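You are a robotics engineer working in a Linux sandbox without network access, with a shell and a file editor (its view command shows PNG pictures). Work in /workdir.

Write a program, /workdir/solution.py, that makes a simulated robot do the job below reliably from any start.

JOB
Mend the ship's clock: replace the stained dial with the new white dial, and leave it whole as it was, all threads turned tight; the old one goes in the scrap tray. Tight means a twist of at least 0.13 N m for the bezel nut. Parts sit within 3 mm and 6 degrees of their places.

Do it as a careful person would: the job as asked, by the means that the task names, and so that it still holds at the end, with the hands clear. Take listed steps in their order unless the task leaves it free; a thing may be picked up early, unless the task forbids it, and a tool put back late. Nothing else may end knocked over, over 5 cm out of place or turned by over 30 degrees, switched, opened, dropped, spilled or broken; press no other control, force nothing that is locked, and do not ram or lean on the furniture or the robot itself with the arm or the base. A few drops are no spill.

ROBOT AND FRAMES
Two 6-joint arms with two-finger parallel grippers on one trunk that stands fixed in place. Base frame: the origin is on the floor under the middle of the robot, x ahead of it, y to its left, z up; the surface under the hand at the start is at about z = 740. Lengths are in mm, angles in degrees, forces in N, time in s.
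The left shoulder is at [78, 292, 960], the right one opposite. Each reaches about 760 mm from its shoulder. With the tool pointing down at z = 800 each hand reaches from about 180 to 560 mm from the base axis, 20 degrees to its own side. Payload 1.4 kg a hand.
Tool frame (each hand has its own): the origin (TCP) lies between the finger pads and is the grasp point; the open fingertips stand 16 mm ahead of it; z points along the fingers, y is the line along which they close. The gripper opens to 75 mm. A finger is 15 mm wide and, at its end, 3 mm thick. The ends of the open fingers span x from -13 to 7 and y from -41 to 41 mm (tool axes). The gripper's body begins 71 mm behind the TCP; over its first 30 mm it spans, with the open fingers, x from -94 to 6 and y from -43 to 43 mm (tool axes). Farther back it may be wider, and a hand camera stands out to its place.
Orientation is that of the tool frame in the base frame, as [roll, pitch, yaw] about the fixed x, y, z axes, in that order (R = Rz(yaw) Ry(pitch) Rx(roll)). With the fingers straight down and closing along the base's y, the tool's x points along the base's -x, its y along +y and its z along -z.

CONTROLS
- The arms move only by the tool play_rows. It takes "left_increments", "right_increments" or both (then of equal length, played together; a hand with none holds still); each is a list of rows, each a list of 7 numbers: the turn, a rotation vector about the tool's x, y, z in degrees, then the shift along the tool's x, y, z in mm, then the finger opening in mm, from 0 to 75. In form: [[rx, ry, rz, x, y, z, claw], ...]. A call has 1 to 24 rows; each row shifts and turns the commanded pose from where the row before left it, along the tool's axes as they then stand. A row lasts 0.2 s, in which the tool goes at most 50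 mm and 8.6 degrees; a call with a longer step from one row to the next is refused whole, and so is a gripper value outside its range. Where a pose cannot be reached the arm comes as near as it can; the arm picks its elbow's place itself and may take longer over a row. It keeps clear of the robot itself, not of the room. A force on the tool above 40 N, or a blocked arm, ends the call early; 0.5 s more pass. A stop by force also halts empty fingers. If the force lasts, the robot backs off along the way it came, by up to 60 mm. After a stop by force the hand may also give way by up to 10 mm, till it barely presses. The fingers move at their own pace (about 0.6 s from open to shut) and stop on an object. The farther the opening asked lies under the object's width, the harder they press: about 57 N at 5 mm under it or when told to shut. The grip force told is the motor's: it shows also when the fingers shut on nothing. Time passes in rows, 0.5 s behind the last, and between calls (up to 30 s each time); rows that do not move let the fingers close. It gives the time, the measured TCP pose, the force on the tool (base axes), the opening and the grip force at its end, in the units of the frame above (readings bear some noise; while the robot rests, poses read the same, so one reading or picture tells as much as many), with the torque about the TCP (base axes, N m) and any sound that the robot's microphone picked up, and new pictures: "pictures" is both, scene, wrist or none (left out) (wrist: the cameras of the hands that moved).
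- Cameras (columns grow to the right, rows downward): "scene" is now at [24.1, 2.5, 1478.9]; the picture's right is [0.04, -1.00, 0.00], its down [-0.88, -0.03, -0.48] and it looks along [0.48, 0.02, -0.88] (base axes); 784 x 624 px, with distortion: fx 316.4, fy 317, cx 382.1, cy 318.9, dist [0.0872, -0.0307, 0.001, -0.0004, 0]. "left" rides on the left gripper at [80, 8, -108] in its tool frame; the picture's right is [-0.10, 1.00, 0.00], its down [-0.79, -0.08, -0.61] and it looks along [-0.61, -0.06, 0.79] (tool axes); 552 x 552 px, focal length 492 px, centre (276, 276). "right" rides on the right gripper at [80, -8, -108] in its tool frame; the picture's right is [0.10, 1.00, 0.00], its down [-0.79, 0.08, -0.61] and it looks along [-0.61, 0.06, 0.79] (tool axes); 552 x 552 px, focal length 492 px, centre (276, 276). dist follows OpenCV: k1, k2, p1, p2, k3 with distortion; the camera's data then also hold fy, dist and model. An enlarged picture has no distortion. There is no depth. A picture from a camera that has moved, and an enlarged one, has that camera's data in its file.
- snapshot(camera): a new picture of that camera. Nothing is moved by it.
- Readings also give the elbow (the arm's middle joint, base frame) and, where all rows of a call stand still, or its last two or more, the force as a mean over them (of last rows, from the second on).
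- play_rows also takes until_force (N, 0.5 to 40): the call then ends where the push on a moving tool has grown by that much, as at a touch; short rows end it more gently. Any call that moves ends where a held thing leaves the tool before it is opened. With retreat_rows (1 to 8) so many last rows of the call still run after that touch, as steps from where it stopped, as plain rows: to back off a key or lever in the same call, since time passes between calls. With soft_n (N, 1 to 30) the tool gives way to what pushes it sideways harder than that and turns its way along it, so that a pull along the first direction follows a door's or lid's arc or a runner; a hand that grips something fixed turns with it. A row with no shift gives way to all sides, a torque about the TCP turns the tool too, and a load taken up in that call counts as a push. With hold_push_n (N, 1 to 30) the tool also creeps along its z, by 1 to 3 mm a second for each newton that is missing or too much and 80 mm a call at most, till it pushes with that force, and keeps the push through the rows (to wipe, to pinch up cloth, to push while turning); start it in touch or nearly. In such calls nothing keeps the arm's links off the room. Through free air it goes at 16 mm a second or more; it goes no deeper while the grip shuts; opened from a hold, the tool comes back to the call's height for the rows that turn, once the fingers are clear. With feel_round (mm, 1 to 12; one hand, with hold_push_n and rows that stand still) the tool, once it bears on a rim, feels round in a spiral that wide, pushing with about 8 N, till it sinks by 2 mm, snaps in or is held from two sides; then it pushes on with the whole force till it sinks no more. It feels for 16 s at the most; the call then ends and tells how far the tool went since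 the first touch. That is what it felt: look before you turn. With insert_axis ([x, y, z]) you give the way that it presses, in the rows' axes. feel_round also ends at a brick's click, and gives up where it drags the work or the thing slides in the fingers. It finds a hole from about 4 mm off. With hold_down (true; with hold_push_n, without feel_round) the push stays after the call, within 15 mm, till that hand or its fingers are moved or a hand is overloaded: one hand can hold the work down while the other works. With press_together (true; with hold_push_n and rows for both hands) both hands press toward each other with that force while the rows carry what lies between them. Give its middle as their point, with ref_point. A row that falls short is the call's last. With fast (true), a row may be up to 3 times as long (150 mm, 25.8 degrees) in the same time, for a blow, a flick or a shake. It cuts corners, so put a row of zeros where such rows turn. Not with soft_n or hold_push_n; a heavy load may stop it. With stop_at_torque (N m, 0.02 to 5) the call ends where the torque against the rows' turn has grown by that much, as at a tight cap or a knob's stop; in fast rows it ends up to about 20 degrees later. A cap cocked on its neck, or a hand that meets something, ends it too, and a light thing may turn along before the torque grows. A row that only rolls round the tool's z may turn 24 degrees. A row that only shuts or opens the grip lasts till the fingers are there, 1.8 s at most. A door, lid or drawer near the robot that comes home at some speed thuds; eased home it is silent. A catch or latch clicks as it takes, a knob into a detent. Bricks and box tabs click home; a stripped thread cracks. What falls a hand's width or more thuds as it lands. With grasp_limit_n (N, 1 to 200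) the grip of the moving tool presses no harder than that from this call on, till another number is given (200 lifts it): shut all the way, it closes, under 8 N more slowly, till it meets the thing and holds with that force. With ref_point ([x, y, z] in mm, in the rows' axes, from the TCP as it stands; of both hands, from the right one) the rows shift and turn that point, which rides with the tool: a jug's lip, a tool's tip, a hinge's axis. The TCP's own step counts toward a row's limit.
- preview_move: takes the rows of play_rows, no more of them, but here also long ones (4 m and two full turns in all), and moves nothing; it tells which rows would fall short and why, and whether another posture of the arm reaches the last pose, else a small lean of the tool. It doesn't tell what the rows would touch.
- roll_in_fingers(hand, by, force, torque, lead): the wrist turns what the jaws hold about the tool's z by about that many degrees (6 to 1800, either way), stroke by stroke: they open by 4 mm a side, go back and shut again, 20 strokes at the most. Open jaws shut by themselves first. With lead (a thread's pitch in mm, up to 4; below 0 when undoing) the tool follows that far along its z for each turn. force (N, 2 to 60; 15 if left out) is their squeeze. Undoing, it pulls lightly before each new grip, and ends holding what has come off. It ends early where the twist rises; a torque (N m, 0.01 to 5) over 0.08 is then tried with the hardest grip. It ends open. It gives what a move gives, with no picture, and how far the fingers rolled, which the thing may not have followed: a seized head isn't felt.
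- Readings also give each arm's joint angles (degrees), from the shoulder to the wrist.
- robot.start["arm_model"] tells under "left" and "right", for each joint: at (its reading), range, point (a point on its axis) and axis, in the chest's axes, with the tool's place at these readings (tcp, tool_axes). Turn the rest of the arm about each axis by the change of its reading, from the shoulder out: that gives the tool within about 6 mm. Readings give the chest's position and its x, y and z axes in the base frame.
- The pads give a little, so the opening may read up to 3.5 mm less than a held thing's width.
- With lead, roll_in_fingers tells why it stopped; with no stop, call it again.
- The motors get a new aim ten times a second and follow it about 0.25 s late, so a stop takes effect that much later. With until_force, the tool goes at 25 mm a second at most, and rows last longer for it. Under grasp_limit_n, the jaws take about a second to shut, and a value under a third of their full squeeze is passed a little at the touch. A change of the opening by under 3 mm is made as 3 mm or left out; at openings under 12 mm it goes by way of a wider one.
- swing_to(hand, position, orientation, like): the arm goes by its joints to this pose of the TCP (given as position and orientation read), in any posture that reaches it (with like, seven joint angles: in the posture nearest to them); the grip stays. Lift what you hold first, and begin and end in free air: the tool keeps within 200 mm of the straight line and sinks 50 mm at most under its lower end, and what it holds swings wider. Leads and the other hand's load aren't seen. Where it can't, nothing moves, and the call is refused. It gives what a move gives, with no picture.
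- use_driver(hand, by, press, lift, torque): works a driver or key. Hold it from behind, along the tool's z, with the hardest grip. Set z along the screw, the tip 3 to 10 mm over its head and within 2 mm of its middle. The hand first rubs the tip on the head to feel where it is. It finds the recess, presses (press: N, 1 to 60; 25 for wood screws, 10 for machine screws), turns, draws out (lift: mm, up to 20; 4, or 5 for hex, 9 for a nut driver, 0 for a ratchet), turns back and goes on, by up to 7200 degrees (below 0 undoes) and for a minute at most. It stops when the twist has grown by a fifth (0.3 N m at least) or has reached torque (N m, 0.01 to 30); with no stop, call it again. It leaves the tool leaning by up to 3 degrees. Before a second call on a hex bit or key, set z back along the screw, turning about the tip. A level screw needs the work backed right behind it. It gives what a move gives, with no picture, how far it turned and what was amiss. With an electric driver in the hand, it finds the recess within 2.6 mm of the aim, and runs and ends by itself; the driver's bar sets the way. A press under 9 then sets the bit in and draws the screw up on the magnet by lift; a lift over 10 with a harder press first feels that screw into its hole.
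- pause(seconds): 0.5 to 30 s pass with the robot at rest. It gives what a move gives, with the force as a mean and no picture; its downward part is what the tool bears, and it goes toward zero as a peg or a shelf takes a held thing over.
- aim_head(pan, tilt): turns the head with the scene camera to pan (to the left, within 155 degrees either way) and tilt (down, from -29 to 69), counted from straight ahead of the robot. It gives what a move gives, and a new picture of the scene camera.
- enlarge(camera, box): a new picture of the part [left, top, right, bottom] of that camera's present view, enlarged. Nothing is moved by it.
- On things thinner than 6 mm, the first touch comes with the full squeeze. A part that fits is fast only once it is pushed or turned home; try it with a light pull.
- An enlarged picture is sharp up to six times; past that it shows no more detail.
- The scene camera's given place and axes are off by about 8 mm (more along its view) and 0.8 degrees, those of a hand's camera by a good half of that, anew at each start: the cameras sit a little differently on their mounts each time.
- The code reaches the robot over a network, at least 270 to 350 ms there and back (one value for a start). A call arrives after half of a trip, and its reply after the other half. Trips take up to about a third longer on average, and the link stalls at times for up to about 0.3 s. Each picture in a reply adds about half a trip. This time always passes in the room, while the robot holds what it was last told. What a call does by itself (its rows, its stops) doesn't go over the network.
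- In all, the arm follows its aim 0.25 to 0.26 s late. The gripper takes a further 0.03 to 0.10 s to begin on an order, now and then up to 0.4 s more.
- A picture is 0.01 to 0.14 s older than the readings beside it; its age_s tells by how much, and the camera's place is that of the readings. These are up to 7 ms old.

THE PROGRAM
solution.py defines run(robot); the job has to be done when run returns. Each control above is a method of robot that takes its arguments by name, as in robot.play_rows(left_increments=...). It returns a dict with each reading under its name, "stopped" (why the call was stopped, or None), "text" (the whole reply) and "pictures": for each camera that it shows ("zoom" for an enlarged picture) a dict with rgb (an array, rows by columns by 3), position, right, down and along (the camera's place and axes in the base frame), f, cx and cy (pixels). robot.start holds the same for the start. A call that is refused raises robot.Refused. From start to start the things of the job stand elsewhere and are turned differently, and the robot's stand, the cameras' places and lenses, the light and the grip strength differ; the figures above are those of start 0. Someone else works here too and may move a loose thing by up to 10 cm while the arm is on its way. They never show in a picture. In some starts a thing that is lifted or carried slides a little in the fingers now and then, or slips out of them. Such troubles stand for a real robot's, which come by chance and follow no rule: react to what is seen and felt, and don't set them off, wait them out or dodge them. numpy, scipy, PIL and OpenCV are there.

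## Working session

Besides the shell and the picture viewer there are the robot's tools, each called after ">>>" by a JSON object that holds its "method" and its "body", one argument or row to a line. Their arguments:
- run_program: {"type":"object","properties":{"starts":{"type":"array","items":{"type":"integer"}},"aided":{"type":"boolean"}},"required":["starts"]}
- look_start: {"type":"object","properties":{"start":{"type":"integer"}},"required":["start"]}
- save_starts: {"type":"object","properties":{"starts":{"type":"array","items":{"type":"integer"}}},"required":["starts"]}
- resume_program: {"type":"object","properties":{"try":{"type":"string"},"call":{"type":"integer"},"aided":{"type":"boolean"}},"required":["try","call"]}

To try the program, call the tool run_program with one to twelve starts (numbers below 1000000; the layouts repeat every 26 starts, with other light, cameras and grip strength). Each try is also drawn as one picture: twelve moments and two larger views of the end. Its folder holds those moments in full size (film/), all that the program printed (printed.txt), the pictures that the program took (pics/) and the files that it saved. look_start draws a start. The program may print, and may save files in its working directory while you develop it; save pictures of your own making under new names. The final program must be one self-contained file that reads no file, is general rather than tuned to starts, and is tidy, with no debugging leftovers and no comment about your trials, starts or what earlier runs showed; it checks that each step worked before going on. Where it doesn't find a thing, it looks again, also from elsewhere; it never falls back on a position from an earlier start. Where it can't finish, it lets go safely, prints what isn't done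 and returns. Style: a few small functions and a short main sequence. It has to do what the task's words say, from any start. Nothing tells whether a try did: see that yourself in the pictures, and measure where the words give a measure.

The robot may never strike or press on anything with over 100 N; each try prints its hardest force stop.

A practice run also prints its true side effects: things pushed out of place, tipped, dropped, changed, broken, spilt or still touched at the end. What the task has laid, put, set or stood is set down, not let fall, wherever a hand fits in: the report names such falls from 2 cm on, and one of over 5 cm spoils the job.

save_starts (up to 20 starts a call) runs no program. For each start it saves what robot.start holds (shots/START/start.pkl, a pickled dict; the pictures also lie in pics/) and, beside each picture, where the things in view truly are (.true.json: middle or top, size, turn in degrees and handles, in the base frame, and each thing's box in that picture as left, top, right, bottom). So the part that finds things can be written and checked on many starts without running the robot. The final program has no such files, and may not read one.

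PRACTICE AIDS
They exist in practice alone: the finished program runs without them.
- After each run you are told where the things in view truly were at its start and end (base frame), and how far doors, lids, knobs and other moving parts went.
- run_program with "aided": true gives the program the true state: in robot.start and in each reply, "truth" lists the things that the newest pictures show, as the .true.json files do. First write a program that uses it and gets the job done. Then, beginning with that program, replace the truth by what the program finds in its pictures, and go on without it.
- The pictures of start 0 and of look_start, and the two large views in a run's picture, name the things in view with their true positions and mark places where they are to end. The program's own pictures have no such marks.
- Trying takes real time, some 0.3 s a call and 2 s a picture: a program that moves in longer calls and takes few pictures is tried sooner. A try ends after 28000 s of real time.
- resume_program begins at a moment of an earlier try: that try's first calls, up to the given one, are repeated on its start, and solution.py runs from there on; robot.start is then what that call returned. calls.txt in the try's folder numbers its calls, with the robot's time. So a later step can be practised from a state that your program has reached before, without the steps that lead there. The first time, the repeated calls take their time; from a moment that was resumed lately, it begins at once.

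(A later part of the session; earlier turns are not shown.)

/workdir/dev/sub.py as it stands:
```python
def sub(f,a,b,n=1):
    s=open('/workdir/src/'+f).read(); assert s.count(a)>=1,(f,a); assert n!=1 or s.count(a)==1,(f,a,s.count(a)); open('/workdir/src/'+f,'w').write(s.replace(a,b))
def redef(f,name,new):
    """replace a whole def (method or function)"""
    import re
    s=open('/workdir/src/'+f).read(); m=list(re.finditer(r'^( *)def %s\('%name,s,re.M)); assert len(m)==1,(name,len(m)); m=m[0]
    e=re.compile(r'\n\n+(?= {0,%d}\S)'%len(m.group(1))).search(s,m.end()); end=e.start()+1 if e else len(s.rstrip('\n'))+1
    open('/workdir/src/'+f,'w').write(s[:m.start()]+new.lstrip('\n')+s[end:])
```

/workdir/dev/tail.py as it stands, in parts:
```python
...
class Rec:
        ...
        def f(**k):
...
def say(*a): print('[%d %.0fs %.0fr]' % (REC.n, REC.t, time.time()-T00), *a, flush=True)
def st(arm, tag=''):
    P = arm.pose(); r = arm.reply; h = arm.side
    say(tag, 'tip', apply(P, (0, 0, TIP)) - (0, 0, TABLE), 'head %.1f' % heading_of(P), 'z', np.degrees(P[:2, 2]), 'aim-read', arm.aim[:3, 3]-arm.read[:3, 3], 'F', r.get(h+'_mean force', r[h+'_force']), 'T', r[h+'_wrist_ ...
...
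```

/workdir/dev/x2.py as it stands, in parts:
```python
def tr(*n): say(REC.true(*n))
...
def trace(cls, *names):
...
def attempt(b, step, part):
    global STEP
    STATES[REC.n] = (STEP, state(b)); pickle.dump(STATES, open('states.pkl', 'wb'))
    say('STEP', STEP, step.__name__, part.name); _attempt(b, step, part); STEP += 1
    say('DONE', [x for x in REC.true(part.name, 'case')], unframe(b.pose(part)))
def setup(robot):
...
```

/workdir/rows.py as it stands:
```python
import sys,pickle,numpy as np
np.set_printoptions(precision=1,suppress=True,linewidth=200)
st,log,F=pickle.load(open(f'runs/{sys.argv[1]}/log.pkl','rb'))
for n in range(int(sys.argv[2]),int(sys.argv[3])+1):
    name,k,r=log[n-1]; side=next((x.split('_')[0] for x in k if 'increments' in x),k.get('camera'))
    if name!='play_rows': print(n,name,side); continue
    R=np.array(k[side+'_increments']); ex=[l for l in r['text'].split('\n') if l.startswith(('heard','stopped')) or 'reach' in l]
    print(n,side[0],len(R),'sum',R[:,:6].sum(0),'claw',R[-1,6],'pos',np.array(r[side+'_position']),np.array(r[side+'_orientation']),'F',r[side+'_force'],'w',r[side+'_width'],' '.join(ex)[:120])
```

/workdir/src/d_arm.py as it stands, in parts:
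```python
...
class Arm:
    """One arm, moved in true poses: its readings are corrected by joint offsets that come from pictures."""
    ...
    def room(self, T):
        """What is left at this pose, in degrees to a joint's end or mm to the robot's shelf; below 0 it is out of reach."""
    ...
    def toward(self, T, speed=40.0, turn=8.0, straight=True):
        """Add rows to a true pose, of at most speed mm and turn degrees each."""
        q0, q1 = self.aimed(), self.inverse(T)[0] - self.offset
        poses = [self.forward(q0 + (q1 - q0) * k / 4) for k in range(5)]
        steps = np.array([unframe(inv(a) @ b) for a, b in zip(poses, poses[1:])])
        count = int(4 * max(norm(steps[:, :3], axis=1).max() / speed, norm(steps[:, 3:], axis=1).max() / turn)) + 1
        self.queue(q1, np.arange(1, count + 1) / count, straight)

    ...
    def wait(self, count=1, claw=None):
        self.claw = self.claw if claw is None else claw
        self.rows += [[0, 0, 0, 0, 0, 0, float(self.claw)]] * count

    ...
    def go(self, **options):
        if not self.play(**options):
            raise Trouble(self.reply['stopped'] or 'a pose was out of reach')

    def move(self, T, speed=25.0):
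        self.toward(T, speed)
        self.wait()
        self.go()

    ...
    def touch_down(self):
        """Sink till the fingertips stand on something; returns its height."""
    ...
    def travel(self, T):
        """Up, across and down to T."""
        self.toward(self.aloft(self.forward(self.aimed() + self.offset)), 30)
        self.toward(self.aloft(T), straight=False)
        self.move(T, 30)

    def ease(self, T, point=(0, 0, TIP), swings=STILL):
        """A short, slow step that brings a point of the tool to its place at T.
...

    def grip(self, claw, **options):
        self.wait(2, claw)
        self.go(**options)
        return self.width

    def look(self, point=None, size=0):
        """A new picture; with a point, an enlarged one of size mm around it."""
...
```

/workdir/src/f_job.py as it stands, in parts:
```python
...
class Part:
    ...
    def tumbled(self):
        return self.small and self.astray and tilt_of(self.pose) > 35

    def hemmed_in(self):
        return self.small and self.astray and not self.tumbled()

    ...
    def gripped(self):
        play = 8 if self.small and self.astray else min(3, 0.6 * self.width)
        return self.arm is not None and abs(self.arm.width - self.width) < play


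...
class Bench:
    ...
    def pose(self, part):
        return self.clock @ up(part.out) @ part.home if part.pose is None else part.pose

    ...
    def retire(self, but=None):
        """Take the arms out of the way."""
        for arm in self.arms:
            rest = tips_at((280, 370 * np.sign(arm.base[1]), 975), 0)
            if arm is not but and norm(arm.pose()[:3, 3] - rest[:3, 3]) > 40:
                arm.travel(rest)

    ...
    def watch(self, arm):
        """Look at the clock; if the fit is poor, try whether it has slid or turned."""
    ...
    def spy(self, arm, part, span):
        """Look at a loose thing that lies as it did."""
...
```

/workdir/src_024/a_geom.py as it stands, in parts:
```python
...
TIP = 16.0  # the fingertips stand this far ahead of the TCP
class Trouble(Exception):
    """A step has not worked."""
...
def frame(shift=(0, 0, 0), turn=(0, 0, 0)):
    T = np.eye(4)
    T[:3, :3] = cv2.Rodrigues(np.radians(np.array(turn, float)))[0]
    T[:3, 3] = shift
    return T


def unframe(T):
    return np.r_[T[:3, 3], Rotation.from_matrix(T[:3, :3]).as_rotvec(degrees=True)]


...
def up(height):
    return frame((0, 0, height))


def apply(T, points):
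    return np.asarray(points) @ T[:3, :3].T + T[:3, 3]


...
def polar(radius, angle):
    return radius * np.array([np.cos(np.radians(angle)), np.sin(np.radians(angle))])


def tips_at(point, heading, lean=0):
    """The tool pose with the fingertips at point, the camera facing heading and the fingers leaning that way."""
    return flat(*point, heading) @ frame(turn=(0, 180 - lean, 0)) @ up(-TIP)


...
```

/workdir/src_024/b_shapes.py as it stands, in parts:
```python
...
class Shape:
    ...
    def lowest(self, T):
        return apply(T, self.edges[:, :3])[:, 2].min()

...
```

View /workdir/tmp/a.png

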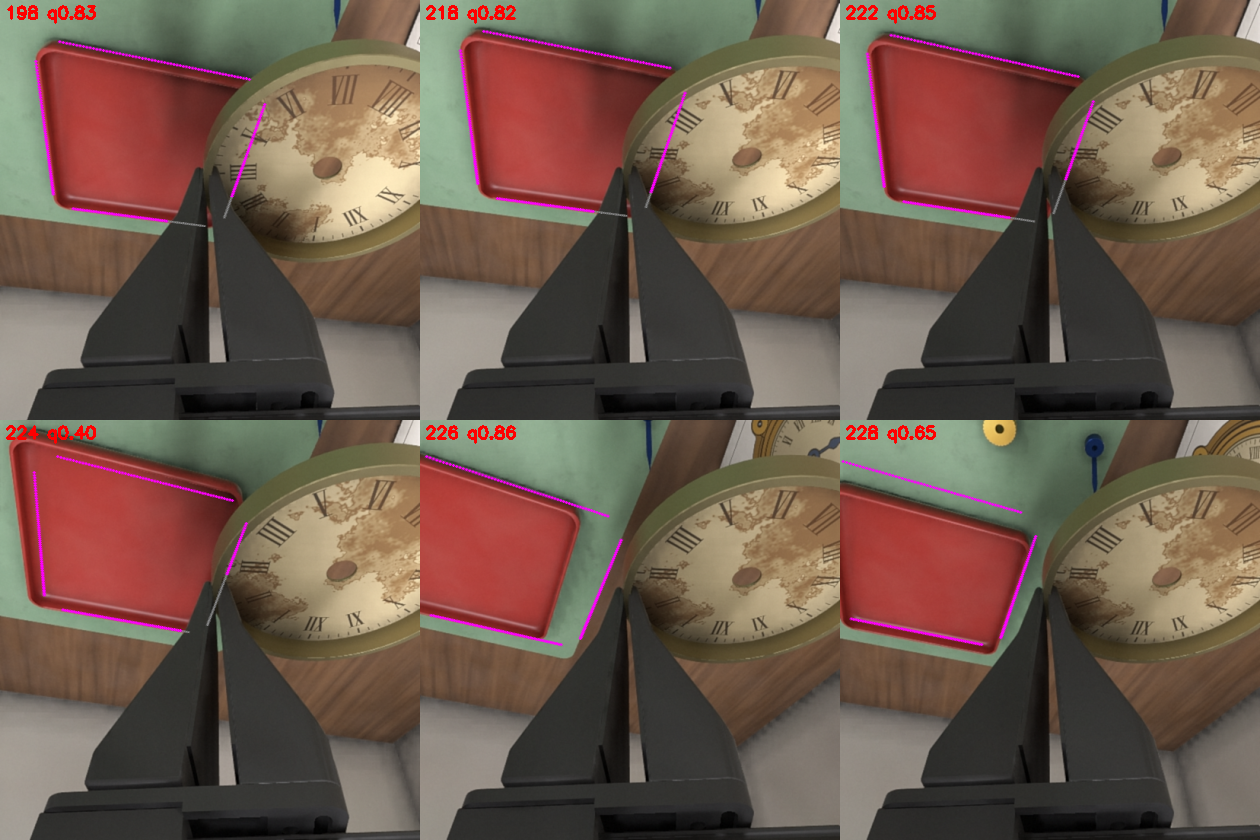

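```bash
cd /workdir && awk '/STEP 8/{f=1} f' runs/025_start2/log.txt | head -24 | cut -c1-330; grep -E "DONE|STEP 5" runs/025_start2/log.txt | sed -n 5,8p | cut -c1-200; python rows.py 025_start2 244 256 | cut -c1-150; echo; awk '/DROPPED/{f=1} f' runs/025_start10/log.txt | grep -v "fit@" | head -16 | cut -c1-200; echo;  grep -B12 -A16 -m1 "^screw_on" runs/025_start12/log.txt | cut -c1-200
```

```text
[239 600s 2104r] STEP 8 install hour hand
      fit@241 q=0.00 n=192 [0. 0. 0. 0. 0. 0.]
install: the hour hand is not in its place
      fit@244 q=0.00 n=192 [0. 0. 0. 0. 0. 0.]
      fit@244 q=0.00 n=192 [0. 0. 0. 0. 0. 0.]
      fit@244 q=0.00 n=192 [0. 0. 0. 0. 0. 0.]
      fit@244 q=0.00 n=192 [0. 0. 0. 0. 0. 0.]
      fit@244 q=0.00 n=192 [0. 0. 0. 0. 0. 0.]
      fit@244 q=0.00 n=193 [0. 0. 0. 0. 0. 0.]
[244 613s 2121r] visit hour hand -> False
   [247 play_rows] left hand out of reach, approached as far as the arm can: row 8 (row 8: the arm would meet the robot's body; short by 32.0 mm and 7.0 degrees)
[247 622s 2132r] SEEK hour hand [243.87  92.43 740.99] yaw 92 tilt 1  [('hour hand', [193, 159, 744], -51, 0)]
install: a pose was out of reach
      fit@249 q=0.00 n=192 [0. 0. 0. 0. 0. 0.]
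      fit@249 q=0.00 n=192 [0. 0. 0. 0. 0. 0.]
      fit@249 q=0.00 n=192 [0. 0. 0. 0. 0. 0.]
      fit@249 q=0.00 n=192 [0. 0. 0. 0. 0. 0.]
      fit@249 q=0.00 n=192 [0. 0. 0. 0. 0. 0.]
      fit@249 q=0.00 n=192 [0. 0. 0. 0. 0. 0.]
[249 624s 2137r] visit hour hand -> False
   [252 play_rows] left hand out of reach, approached as far as the arm can: row 8 (row 8: the arm would meet the robot's body; short by 33.0 mm and 7.0 degrees)
[252 632s 2147r] SEEK hour hand [243.87  92.43 740.99] yaw 92 tilt 1  [('hour hand', [193, 159, 744], -51, 0)]
install: a pose was out of reach
      fit@254 q=0.00 n=192 [0. 0. 0. 0. 0. 0.]
[158 426s 1593r] DONE [('clock case', [390, 77, 783], -51, 0), ('minute hand', [277, -91, 744], -32, 0)] [261.17 -88.5  739.09   0.05  -0.12  -1.19]
[158 426s 1593r] STEP 5 take_off hour hand
[176 462s 1769r] DONE [('clock case', [390, 77, 783], -51, 0), ('hour hand', [244, 99, 744], -55, 0)] [243.87  92.43 740.99  -0.53   0.37  91.81]
[197 509s 1932r] DONE [('clock case', [390, 77, 783], -50, 0), ('stained dial', [428, -185, 749], -121, 0)] [ 425.66 -182.77  741.83   -0.13   -0.5  -121.54]
244 enlarge left
245 l 11 sum [  -4.3    9.4  -48.3   43.4  264.5 -100.6] claw 75.0 pos [278.5 365.1 993.3] [-179.6    0.  -178.8] F [-2.1, -0.4, -1.0] w 74.5 
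246 enlarge scene
247 l 10 sum [   4.    -9.4   45.1   68.8 -214.4   90.6] claw 75.0 pos [187.3 200.1 918.9] [-179.3    8.3  142.8] F [4.0, -0.1, 2.1] w 74.5 left hand 
248 l 6 sum [  1.9  -1.3  10.1 -68.6 -41.8  30.8] claw 75.0 pos [212.7 123.4 898.3] [-179.2    9.2  132.6] F [-0.6, 2.0, -0.5] w 74.5 
249 enlarge left
250 l 11 sum [  -4.3    9.4  -48.3   43.4  264.5 -100.6] claw 75.0 pos [282.5 365.4 991.4] [-179.8    0.1 -178.9] F [-0.4, 0.4, -0.8] w 74.5 
251 enlarge scene
252 l 10 sum [   4.    -9.4   45.1   68.8 -214.4   90.6] claw 75.0 pos [194.6 204.3 915.9] [-179.4    8.2  142.6] F [0.7, -0.2, 0.6] w 74.5 left hand 
253 l 6 sum [  2.   -1.4   9.9 -66.5 -49.7  27.4] claw 75.0 pos [213.4 122.8 899.6] [-179.     9.4  132.3] F [-0.6, 2.0, -0.3] w 74.5 
254 enlarge left
255 l 11 sum [  -4.3    9.4  -48.3   43.4  264.5 -100.6] claw 75.0 pos [279.3 368.4 992.6] [-179.7    0.3 -178.8] F [-1.3, -0.2, 0.0] w 74.5 
256 enlarge scene

[113 344s 1283r] DROPPED bezel [392.76  65.6 ]
take_off: dropped on purpose
[119 351s 1312r] gauge bezel -> None tip [357.88  74.89 139.4 ] head -36.9 z [ 4.07 -3.19] aim-read [-0.32 -1.1  -0.52] F [-3.54, 2.22, -1.16] T [-0.01, -0.01, -0.01] w 75.0 0.0
[121 355s 1366r] visit bezel -> True
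[121 355s 1366r] SEEK bezel [429.06  12.63 836.68] yaw -85 tilt 34 ASTRAY [('glazed bezel', [407, 70, 808], -87, 51), ('bezel nut', [324, -45, 746], 73, 0), ('bezel nut', [482, 193, 746], 94, 0), ('be
take_off: the bezel is not in its place
[127 402s 1530r] visit bezel -> True
[127 402s 1530r] SEEK bezel [437.26   1.62 847.54] yaw -105 tilt 37 ASTRAY [('glazed bezel', [407, 70, 808], -87, 51), ('bezel nut', [324, -45, 746], 73, 0), ('bezel nut', [482, 193, 746], 94, 0), ('b
take_off: no grip serves for the bezel
[129 434s 1652r] visit bezel -> True
[129 434s 1652r] SEEK bezel [456.55 -16.1  834.33] yaw -105 tilt 38 ASTRAY [('glazed bezel', [407, 70, 808], -87, 51), ('bezel nut', [324, -45, 746], 73, 0), ('bezel nut', [482, 193, 746], 94, 0), ('b
take_off: no grip serves for the bezel
[132 473s 1796r] visit bezel -> False
[136 511s 1919r] visit bezel -> True
[136 511s 1919r] SEEK bezel [488.36  93.5  825.44] yaw -103 tilt 39 ASTRAY [('glazed bezel', [407, 70, 808], -87, 51), ('bezel nut', [324, -45, 746], 73, 0), ('bezel nut', [482, 193, 746], 94, 0), ('b
take_off: no grip serves for the bezel

[443 1147s 3815r]   stroke True [443.88 130.06  81.14] 89 29.4 
   [445 play_rows] stopped in row 7 (left hand): the torque grew by the amount asked; the commanded pose is now the measured one
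[445 1152s 3840r]   stroke False [442.62 131.12  81.46] 67 18.2 stopped in row 7 (left hand): the torque grew by the amount asked; the commanded pose is now the measured one
[446 1156s 3851r]   stroke True [444.31 134.88  79.27] 89 30.2 
[446 1156s 3851r] tighten bezel nut -> True tip [444.31 134.88  79.27] head 89.1 z [-0.37  0.34] aim-read [ 0.66 -0.78  2.71] F [3.8, 0.2, 0.8] T [-0.02, 0.09, -0.09] w 30.2 0.2
      fit@448 q=0.73 n=330 [ 0.04 -0.01 -0.04 -0.08 -0.04 -0.17 -0.08  0.02 -0.01]
      fit@448 q=0.73 n=331 [-0.   -0.26 -1.09 -0.05 -0.09 -0.08  0.02 -0.04  0.02]
      fit@449 q=0.81 n=122 [-0.    0.02 -0.64  1.68  0.63 -0.81]
[449 1157s 3860r] gauge bezel nut -> [ 0.61 -0.2   1.68  0.98  0.33 -0.  ] tip [444.43 135.28 101.05] head 89.4 z [-0.39  0.28] aim-read [ 1.26 -0.63  4.24] F [0.3, 0.2, -1.3] T [0.01, 0.02, -0.04] w 
[449 1157s 3860r] DONE [('clock case', [438, 76, 783], -69, 0), ('bezel nut', [488, 29, 822], -28, 0), ('bezel nut', [444, 144, 822], 105, 0), ('bezel nut', [312, 62, 746], 39, 0)] [444.61 133.23 816.
[449 1157s 3860r] STEP 13 screw_on bezel nut
      fit@452 q=0.18 n=30 [ -0.   -27.57 -24.81   1.41   0.01   0.01]
screw_on: the bezel nut is not in its place
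      fit@455 q=0.32 n=128 [  0.    56.32 -15.77   1.02   0.02   0.02]
      fit@455 q=0.37 n=154 [  6.59  51.16 -19.06   1.04   1.3   -2.44]
      fit@455 q=0.57 n=160 [-157.98   63.62  -12.78    0.33    2.9    -2.95]
      fit@455 q=0.32 n=176 [ -0.    54.38 -17.42   1.34   1.73  -3.16]
[455 1174s 3885r] visit bezel nut -> False
      fit@457 q=0.34 n=125 [ 0.   49.68 16.92  0.44 -0.04  0.06]
      fit@457 q=0.59 n=159 [-47.6   37.03  22.6    1.38   0.71   0.9 ]
      fit@457 q=0.53 n=159 [-151.85   32.02  -17.14    0.84    0.19   -0.15]
      fit@457 q=0.39 n=176 [ -0.01  33.6  -24.5    2.88  -2.03  -1.83]
      fit@457 q=0.27 n=129 [  0.01 -23.02 -23.58  -3.     1.03   0.33]
      fit@457 q=0.48 n=159 [-83.06   4.24 -17.65   1.36  -4.72  -3.02]
      fit@457 q=0.35 n=159 [-151.4     0.74   -0.09    4.72   -1.67    1.35]
      fit@457 q=0.30 n=176 [ 0.01  5.7  34.91 -2.65 -1.06  1.16]
[457 1177s 3890r] visit bezel nut -> False
      fit@461 q=0.92 n=123 [-0.01 -3.65 -4.56  2.14 -0.05 -0.22]
[461 1186s 3903r] visit bezel nut -> True
```

```bash
cd /workdir && python rows.py 025_start24 131 139 | cut -c1-170; grep -E "fit@13[2-8] " runs/025_start24/log.txt; python ov.py 025_start24 3 420 133-138 && cp tmp/a.png tmp/a0.png; python ov.py 025_start10 3 420 r116 r121 r136 && cp tmp/a.png tmp/a1.png; python -c "
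import cv2,numpy as np
a,b=cv2.imread('tmp/a0.png'),cv2.imread('tmp/a1.png'); w=max(a.shape[1],b.shape[1]); cv2.imwrite('tmp/a.png',np.vstack([np.pad(x,((0,0),(0,w-x.shape[1]),(0,0))) for x in (a,b)]))"
```

```text
131 enlarge left
132 l 13 sum [  0.6   1.2 -43.3 182.9 -73.  -63.4] claw 23.0 pos [353.  101.6 850. ] [-174.4    0.8 -147.9] F [2.4, -1.1, 0.8] w 22.6 
133 snapshot left
134 l 5 sum [-0.9  0.5  0.   7.5 10.6 27.1] claw 23.0 pos [335.7 107.6 818.1] [-176.    -0.3 -147.9] F [0.0, 0.2, 2.4] w 22.6 
135 snapshot left
136 l 5 sum [ 0.5 -0.2  0.  -3.1 -6.3  6.9] claw 23.0 pos [335.6 107.4 814.5] [-176.7   -0.7 -147.9] F [-3.6, 3.0, 2.8] w 22.4 
137 l 5 sum [ 1.2 -0.6  0.1 -3.2 -5.8  9.1] claw 23.0 pos [336.1 107.2 813.6] [-176.8   -0.8 -148.3] F [-3.4, 3.9, 9.8] w 22.1 
138 l 4 sum [ 0.  -0.  -0.   0.   0.6  6. ] claw 23.0 pos [336.3 107.4 813.1] [-176.8   -1.1 -148.4] F [-2.6, 2.6, 13.1] w 22.1 
139 l 12 sum [ -2.2   1.5   0.4   3.6   7.6 -46.5] claw 33.1 pos [336.3 110.  835.9] [-177.3   -1.4 -148.3] F [3.6, -2.7, -2.9] w 33.5 
      fit@133 q=0.86 n=642 [-0.03  0.    0.03 -0.    0.03  0.14  0.09 -0.12  0.04]
      fit@135 q=0.87 n=677 [ 0.04  0.02 -0.03 -0.08 -0.13 -0.18 -0.09  0.16 -0.09]
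```

View /workdir/tmp/a.png

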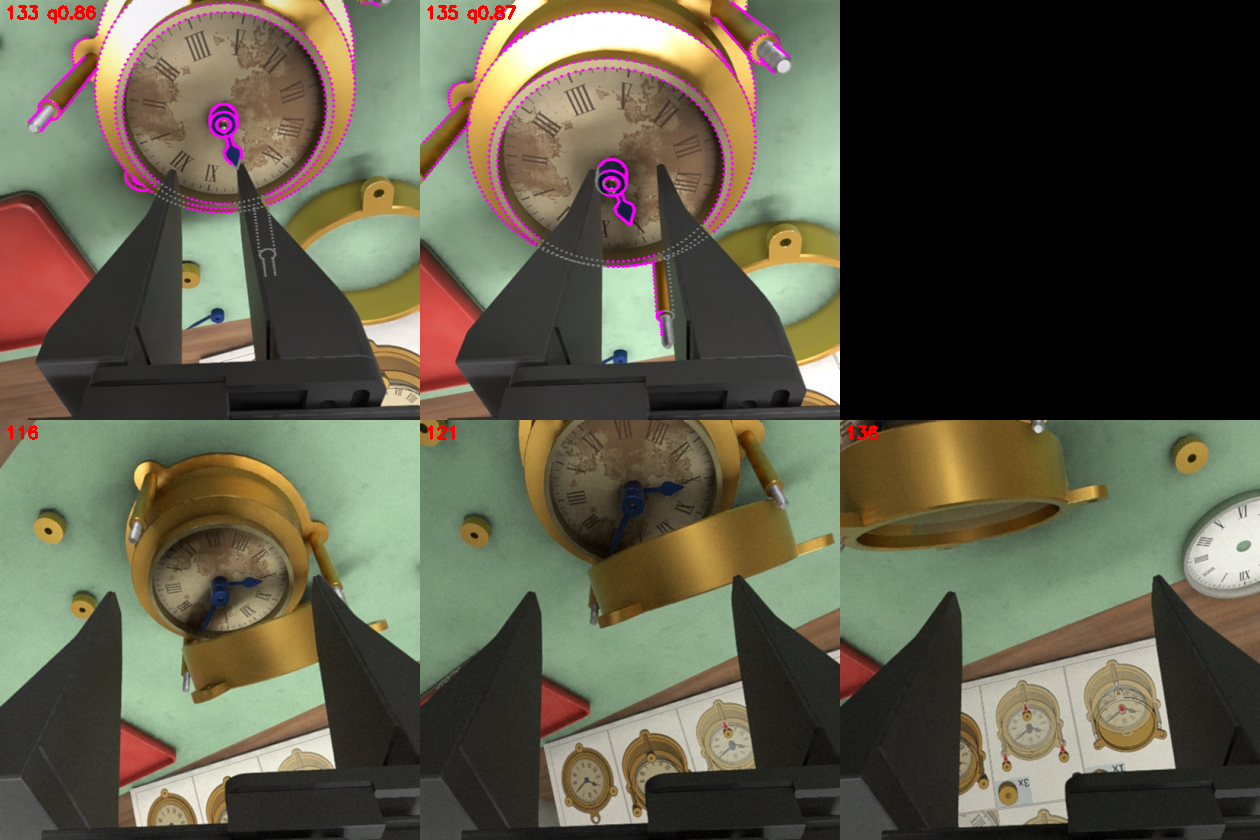

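```bash
cd /workdir && cp -r src src_025 && python - <<'E'
exec(open('dev/sub.py').read())
sub('d_arm.py',"""    def grip(self""","""    def line_up(self, T):
        \"\"\"Ease to T till the fingertips are close to it sideways.\"\"\"
        for _ in range(3):
            if norm(apply(T - self.pose(), (0, 0, TIP))[:2]) > 3.5:
                self.ease(T)

    def grip(self""")
redef('f_job.py','take','''
    def close_in(self, arm, part, grip):
        """Bring the open fingers round a part, looking on the way."""
        self.retire(arm)
        arm.claw = part.opening
        arm.travel(up(part.rise + 20) @ self.pose(part) @ grip)
        for span in (25, 5):
            if part.pose is None or (part.small and norm((part.pose - self.clock)[:2, 3]) < 60):
                self.watch(arm)
            if part.pose is not None:
                self.spy(arm, part, span)
            (arm.ease if span > 5 else arm.line_up)(up(14) @ self.pose(part) @ grip)
        for height in (6, 0):
            arm.ease(up(height) @ self.pose(part) @ grip)

    def take(self, arm, part, grip):
        """Close the fingers on a part. Beside a small one they first feel for the ground, which tells its height."""
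        on_top = part is self.minute and part.pose is None
        self.close_in(arm, part, up(4 * on_top) @ grip)
        place = self.pose(part).copy()
        if part.small and not on_top:
            error = arm.touch_down() - (part.shape.lowest(place) if part.tumbled() else place[2, 3])
            if error > (11 if part.astray else 6):
                raise Trouble(f'the fingers do not get down beside the {part.name}')
            place[2, 3] += max(error, -4 if part.hemmed_in() else -99) + 1.5 * (part.pose is None)
        arm.grip(0)
        part.arm, part.held = arm, inv(arm.pose()) @ place
        part.held[1, 3] = inv(grip)[1, 3]
        if not part.gripped():
            raise Trouble(f'the fingers have missed the {part.name}')

    def pry(self, hand):
        """Lever a hand loose, as with a claw hammer: the fingertips stand on the dial, and the fingers' flanks hold the hub."""
        behind = 17 if hand is self.minute else 9
        grips = [inv(hand.home) @ tips_at((*polar(-behind, a), 45.5), a) for a in (65, 80, 95, 110)]
        arm, grip = max(product(self.arms, grips), key=lambda option: option[0].room(self.pose(hand) @ option[1]))
        self.close_in(arm, hand, grip)
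        arm.touch_down()
        arm.grip(0)
        arm.heard, start = '', arm.pose()
        for angle in np.arange(0, 12, 1.0):
            arm.toward(up(-25) @ start @ frame((7, 0, TIP), (0, -angle, 0)) @ frame((-7, 0, -TIP)), 8)
            arm.wait()
            arm.go()
            if 'pop' in arm.heard or norm(unframe(inv(start) @ arm.pose())[3:]) > 5:
                break
        arm.toward(up(-2) @ start, 8)
        arm.wait(2)
        arm.grip(hand.opening)
        arm.move(up(25) @ start, 8)
''')
E
cat > dev/x6.py <<'E'
RESUME = ('025_start9', 120)
_play2 = Arm.play
def play(self, **k):
    import sys
    ok = _play2(self, **k); f = sys._getframe(2)
    if f.f_code.co_name == 'pry':
        st(self, '  pry %s' % f.f_locals.get('angle')); say('     turned', unframe(inv(f.f_locals['start']) @ self.pose()))
        if f.f_locals.get('angle', 1) % 3 == 0 or 'pop' in self.heard:
            self.look(apply(B.clock, (0, 0, 55)), 70); tr('case', 'hand')
    return ok
Arm.play = play
trace(Bench, 'close_in', 'pry')
def main(robot):
    b = setup(robot)
    for part in (b.minute, b.hour):
        b.pry(part); attempt(b, take_off, part)
E
./build.sh dev/x0.py dev/x2.py dev/x6.py
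```

```text
(no output)
```

>>> {"method": "resume_program", "body": {
  "try": "025_start9",
  "call": 120,
  "aided": true
}}

```text
start 9: the program ran to its end; ended at 482 s after 63 calls; force stops 0; side effects: none; picture: runs/026_start9/film.png
truly, at the start (base frame, mm): clock case middle [407.0, 48.0, 783.0], turned -48.0 degrees; white dial middle [389.0, 374.0, 745.0], turned 149.0 degrees; glazed bezel middle [395.0, 38.0, 800.0], turned -48.0 degrees; hour hand middle [401.0, 54.0, 792.0], turned -48.0 degrees; minute hand middle [418.0, 38.0, 800.0], turned -48.0 degrees; bezel nut middle [470.0, 22.0, 822.0], turned -48.0 degrees; bezel nut middle [388.0, 114.0, 822.0], turned -48.0 degrees; bezel nut middle [350.0, -3.0, 822.0], turned -48.0 degrees; stained dial middle [404.0, 45.0, 789.0], turned -48.0 degrees; scrap tray top [430.0, -182.0, 744.0], turned -90.0 degrees; scrap tray middle [430.0, -182.0, 748.0], turned -90.0 degrees; ship clock leaflet middle [693.0, -6.0, 873.0], turned -97.0 degrees
truly, at the end (base frame, mm): clock case middle [407.0, 48.0, 783.0], turned -48.0 degrees; white dial middle [389.0, 374.0, 745.0], turned 149.0 degrees; glazed bezel middle [323.0, 218.0, 756.0], turned -44.0 degrees; hour hand middle [251.0, -60.0, 744.0], turned -35.0 degrees; minute hand middle [503.0, 194.0, 744.0], turned -36.0 degrees; bezel nut middle [321.0, -44.0, 746.0], turned 75.0 degrees; bezel nut middle [295.0, 0.0, 746.0], turned 158.0 degrees; stained dial middle [405.0, 46.0, 789.0], turned -47.0 degrees; scrap tray top [430.0, -182.0, 744.0], turned -90.0 degrees; scrap tray middle [430.0, -182.0, 748.0], turned -90.0 degrees; ship clock leaflet middle [693.0, -6.0, 873.0], turned -97.0 degrees
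calls 63 sim 480.9 real 1390
```

```bash
cd /workdir; ls runs | tail -5; grep -nE "pry|turned|heard|STEP|GAVE|stopped" runs/026_start9/log.txt | head -100
```

```text
025_start22
025_start24
025_start5
025_start9
026_start9
4:[9 385s 1077r]   pry 0.0 tip [384.79  35.01  44.78] head 31.0 z [ 0.68 -0.91] aim-read [  0.26   0.27 -23.73] F [2.0, 0.5, 9.7] T [0.33, 0.06, -0.03] w 11.1 54.2
5:[9 385s 1077r]      turned [ 0.8  -0.33  1.28  0.79  0.01  0.43]
7:[11 387s 1094r]   pry 1.0 tip [385.13  35.33  44.76] head 31.0 z [ 1.1  -1.01] aim-read [  0.47   0.61 -23.65] F [2.1, 0.3, 8.8] T [0.33, 0.32, -0.18] w 11.1 54.3
8:[11 387s 1094r]      turned [ 0.42 -0.14  1.3   1.09 -0.3   0.39]
9:[12 388s 1104r]   pry 2.0 tip [385.13  35.59  44.95] head 31.1 z [ 1.38 -1.07] aim-read [  0.58   0.55 -23.77] F [1.1, 1.4, 9.2] T [0.07, 0.63, -0.23] w 11.1 54.0
10:[12 388s 1104r]      turned [ 0.35  0.13  1.11  1.29 -0.5   0.32]
11:   [13 play_rows] heard: pop
12:[13 390s 1113r]   pry 3.0 tip [385.96  35.46  45.42] head 31.1 z [ 2.98 -0.2 ] aim-read [ -0.02   0.78 -24.1 ] F [0.6, 0.7, 9.8] T [0.16, 0.0, -0.01] w 11.1 54.0
13:[13 390s 1113r]      turned [ 0.22 -0.39  0.65  1.38 -2.33  0.29]
15:[16 394s 1128r] pry minute hand
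16:[16 394s 1128r] STEP 4 take_off minute hand
32:[40 440s 1239r]   pry 0.0 tip [392.26  37.49  44.85] head 46.4 z [ 0.59 -0.79] aim-read [  0.01  -0.38 -24.25] F [1.4, -0.5, 8.6] T [0.32, 0.14, -0.03] w 11.6 54.4
33:[40 440s 1239r]      turned [0.84 0.09 0.79 0.8  0.19 0.1 ]
35:[42 442s 1254r]   pry 1.0 tip [392.51  38.07  44.77] head 46.4 z [ 0.72 -0.65] aim-read [  0.47  -0.01 -24.1 ] F [-1.1, 1.4, 9.5] T [0.13, 0.07, 0.05] w 11.6 53.7
36:[42 442s 1254r]      turned [ 0.3   0.31  0.87  0.8  -0.01  0.11]
37:[43 443s 1264r]   pry 2.0 tip [392.97  38.55  44.89] head 46.6 z [ 0.94 -0.42] aim-read [  0.32  -0.04 -24.15] F [0.2, 0.9, 9.5] T [0.05, 0.2, -0.01] w 11.6 54.0
38:[43 443s 1264r]      turned [-0.28  0.31  0.75  0.8  -0.32 -0.09]
39:   [44 play_rows] heard: pop
40:[44 444s 1275r]   pry 3.0 tip [393.08  38.52  44.96] head 46.5 z [1.83 0.39] aim-read [  0.28   0.03 -24.1 ] F [0.2, 1.1, 8.8] T [0.04, 0.12, -0.03] w 11.6 54.1
41:[44 444s 1275r]      turned [ 0.01  0.23  0.68  0.89 -1.53  0.05]
43:[47 450s 1298r] pry hour hand
44:[47 450s 1298r] STEP 5 take_off hour hand
```

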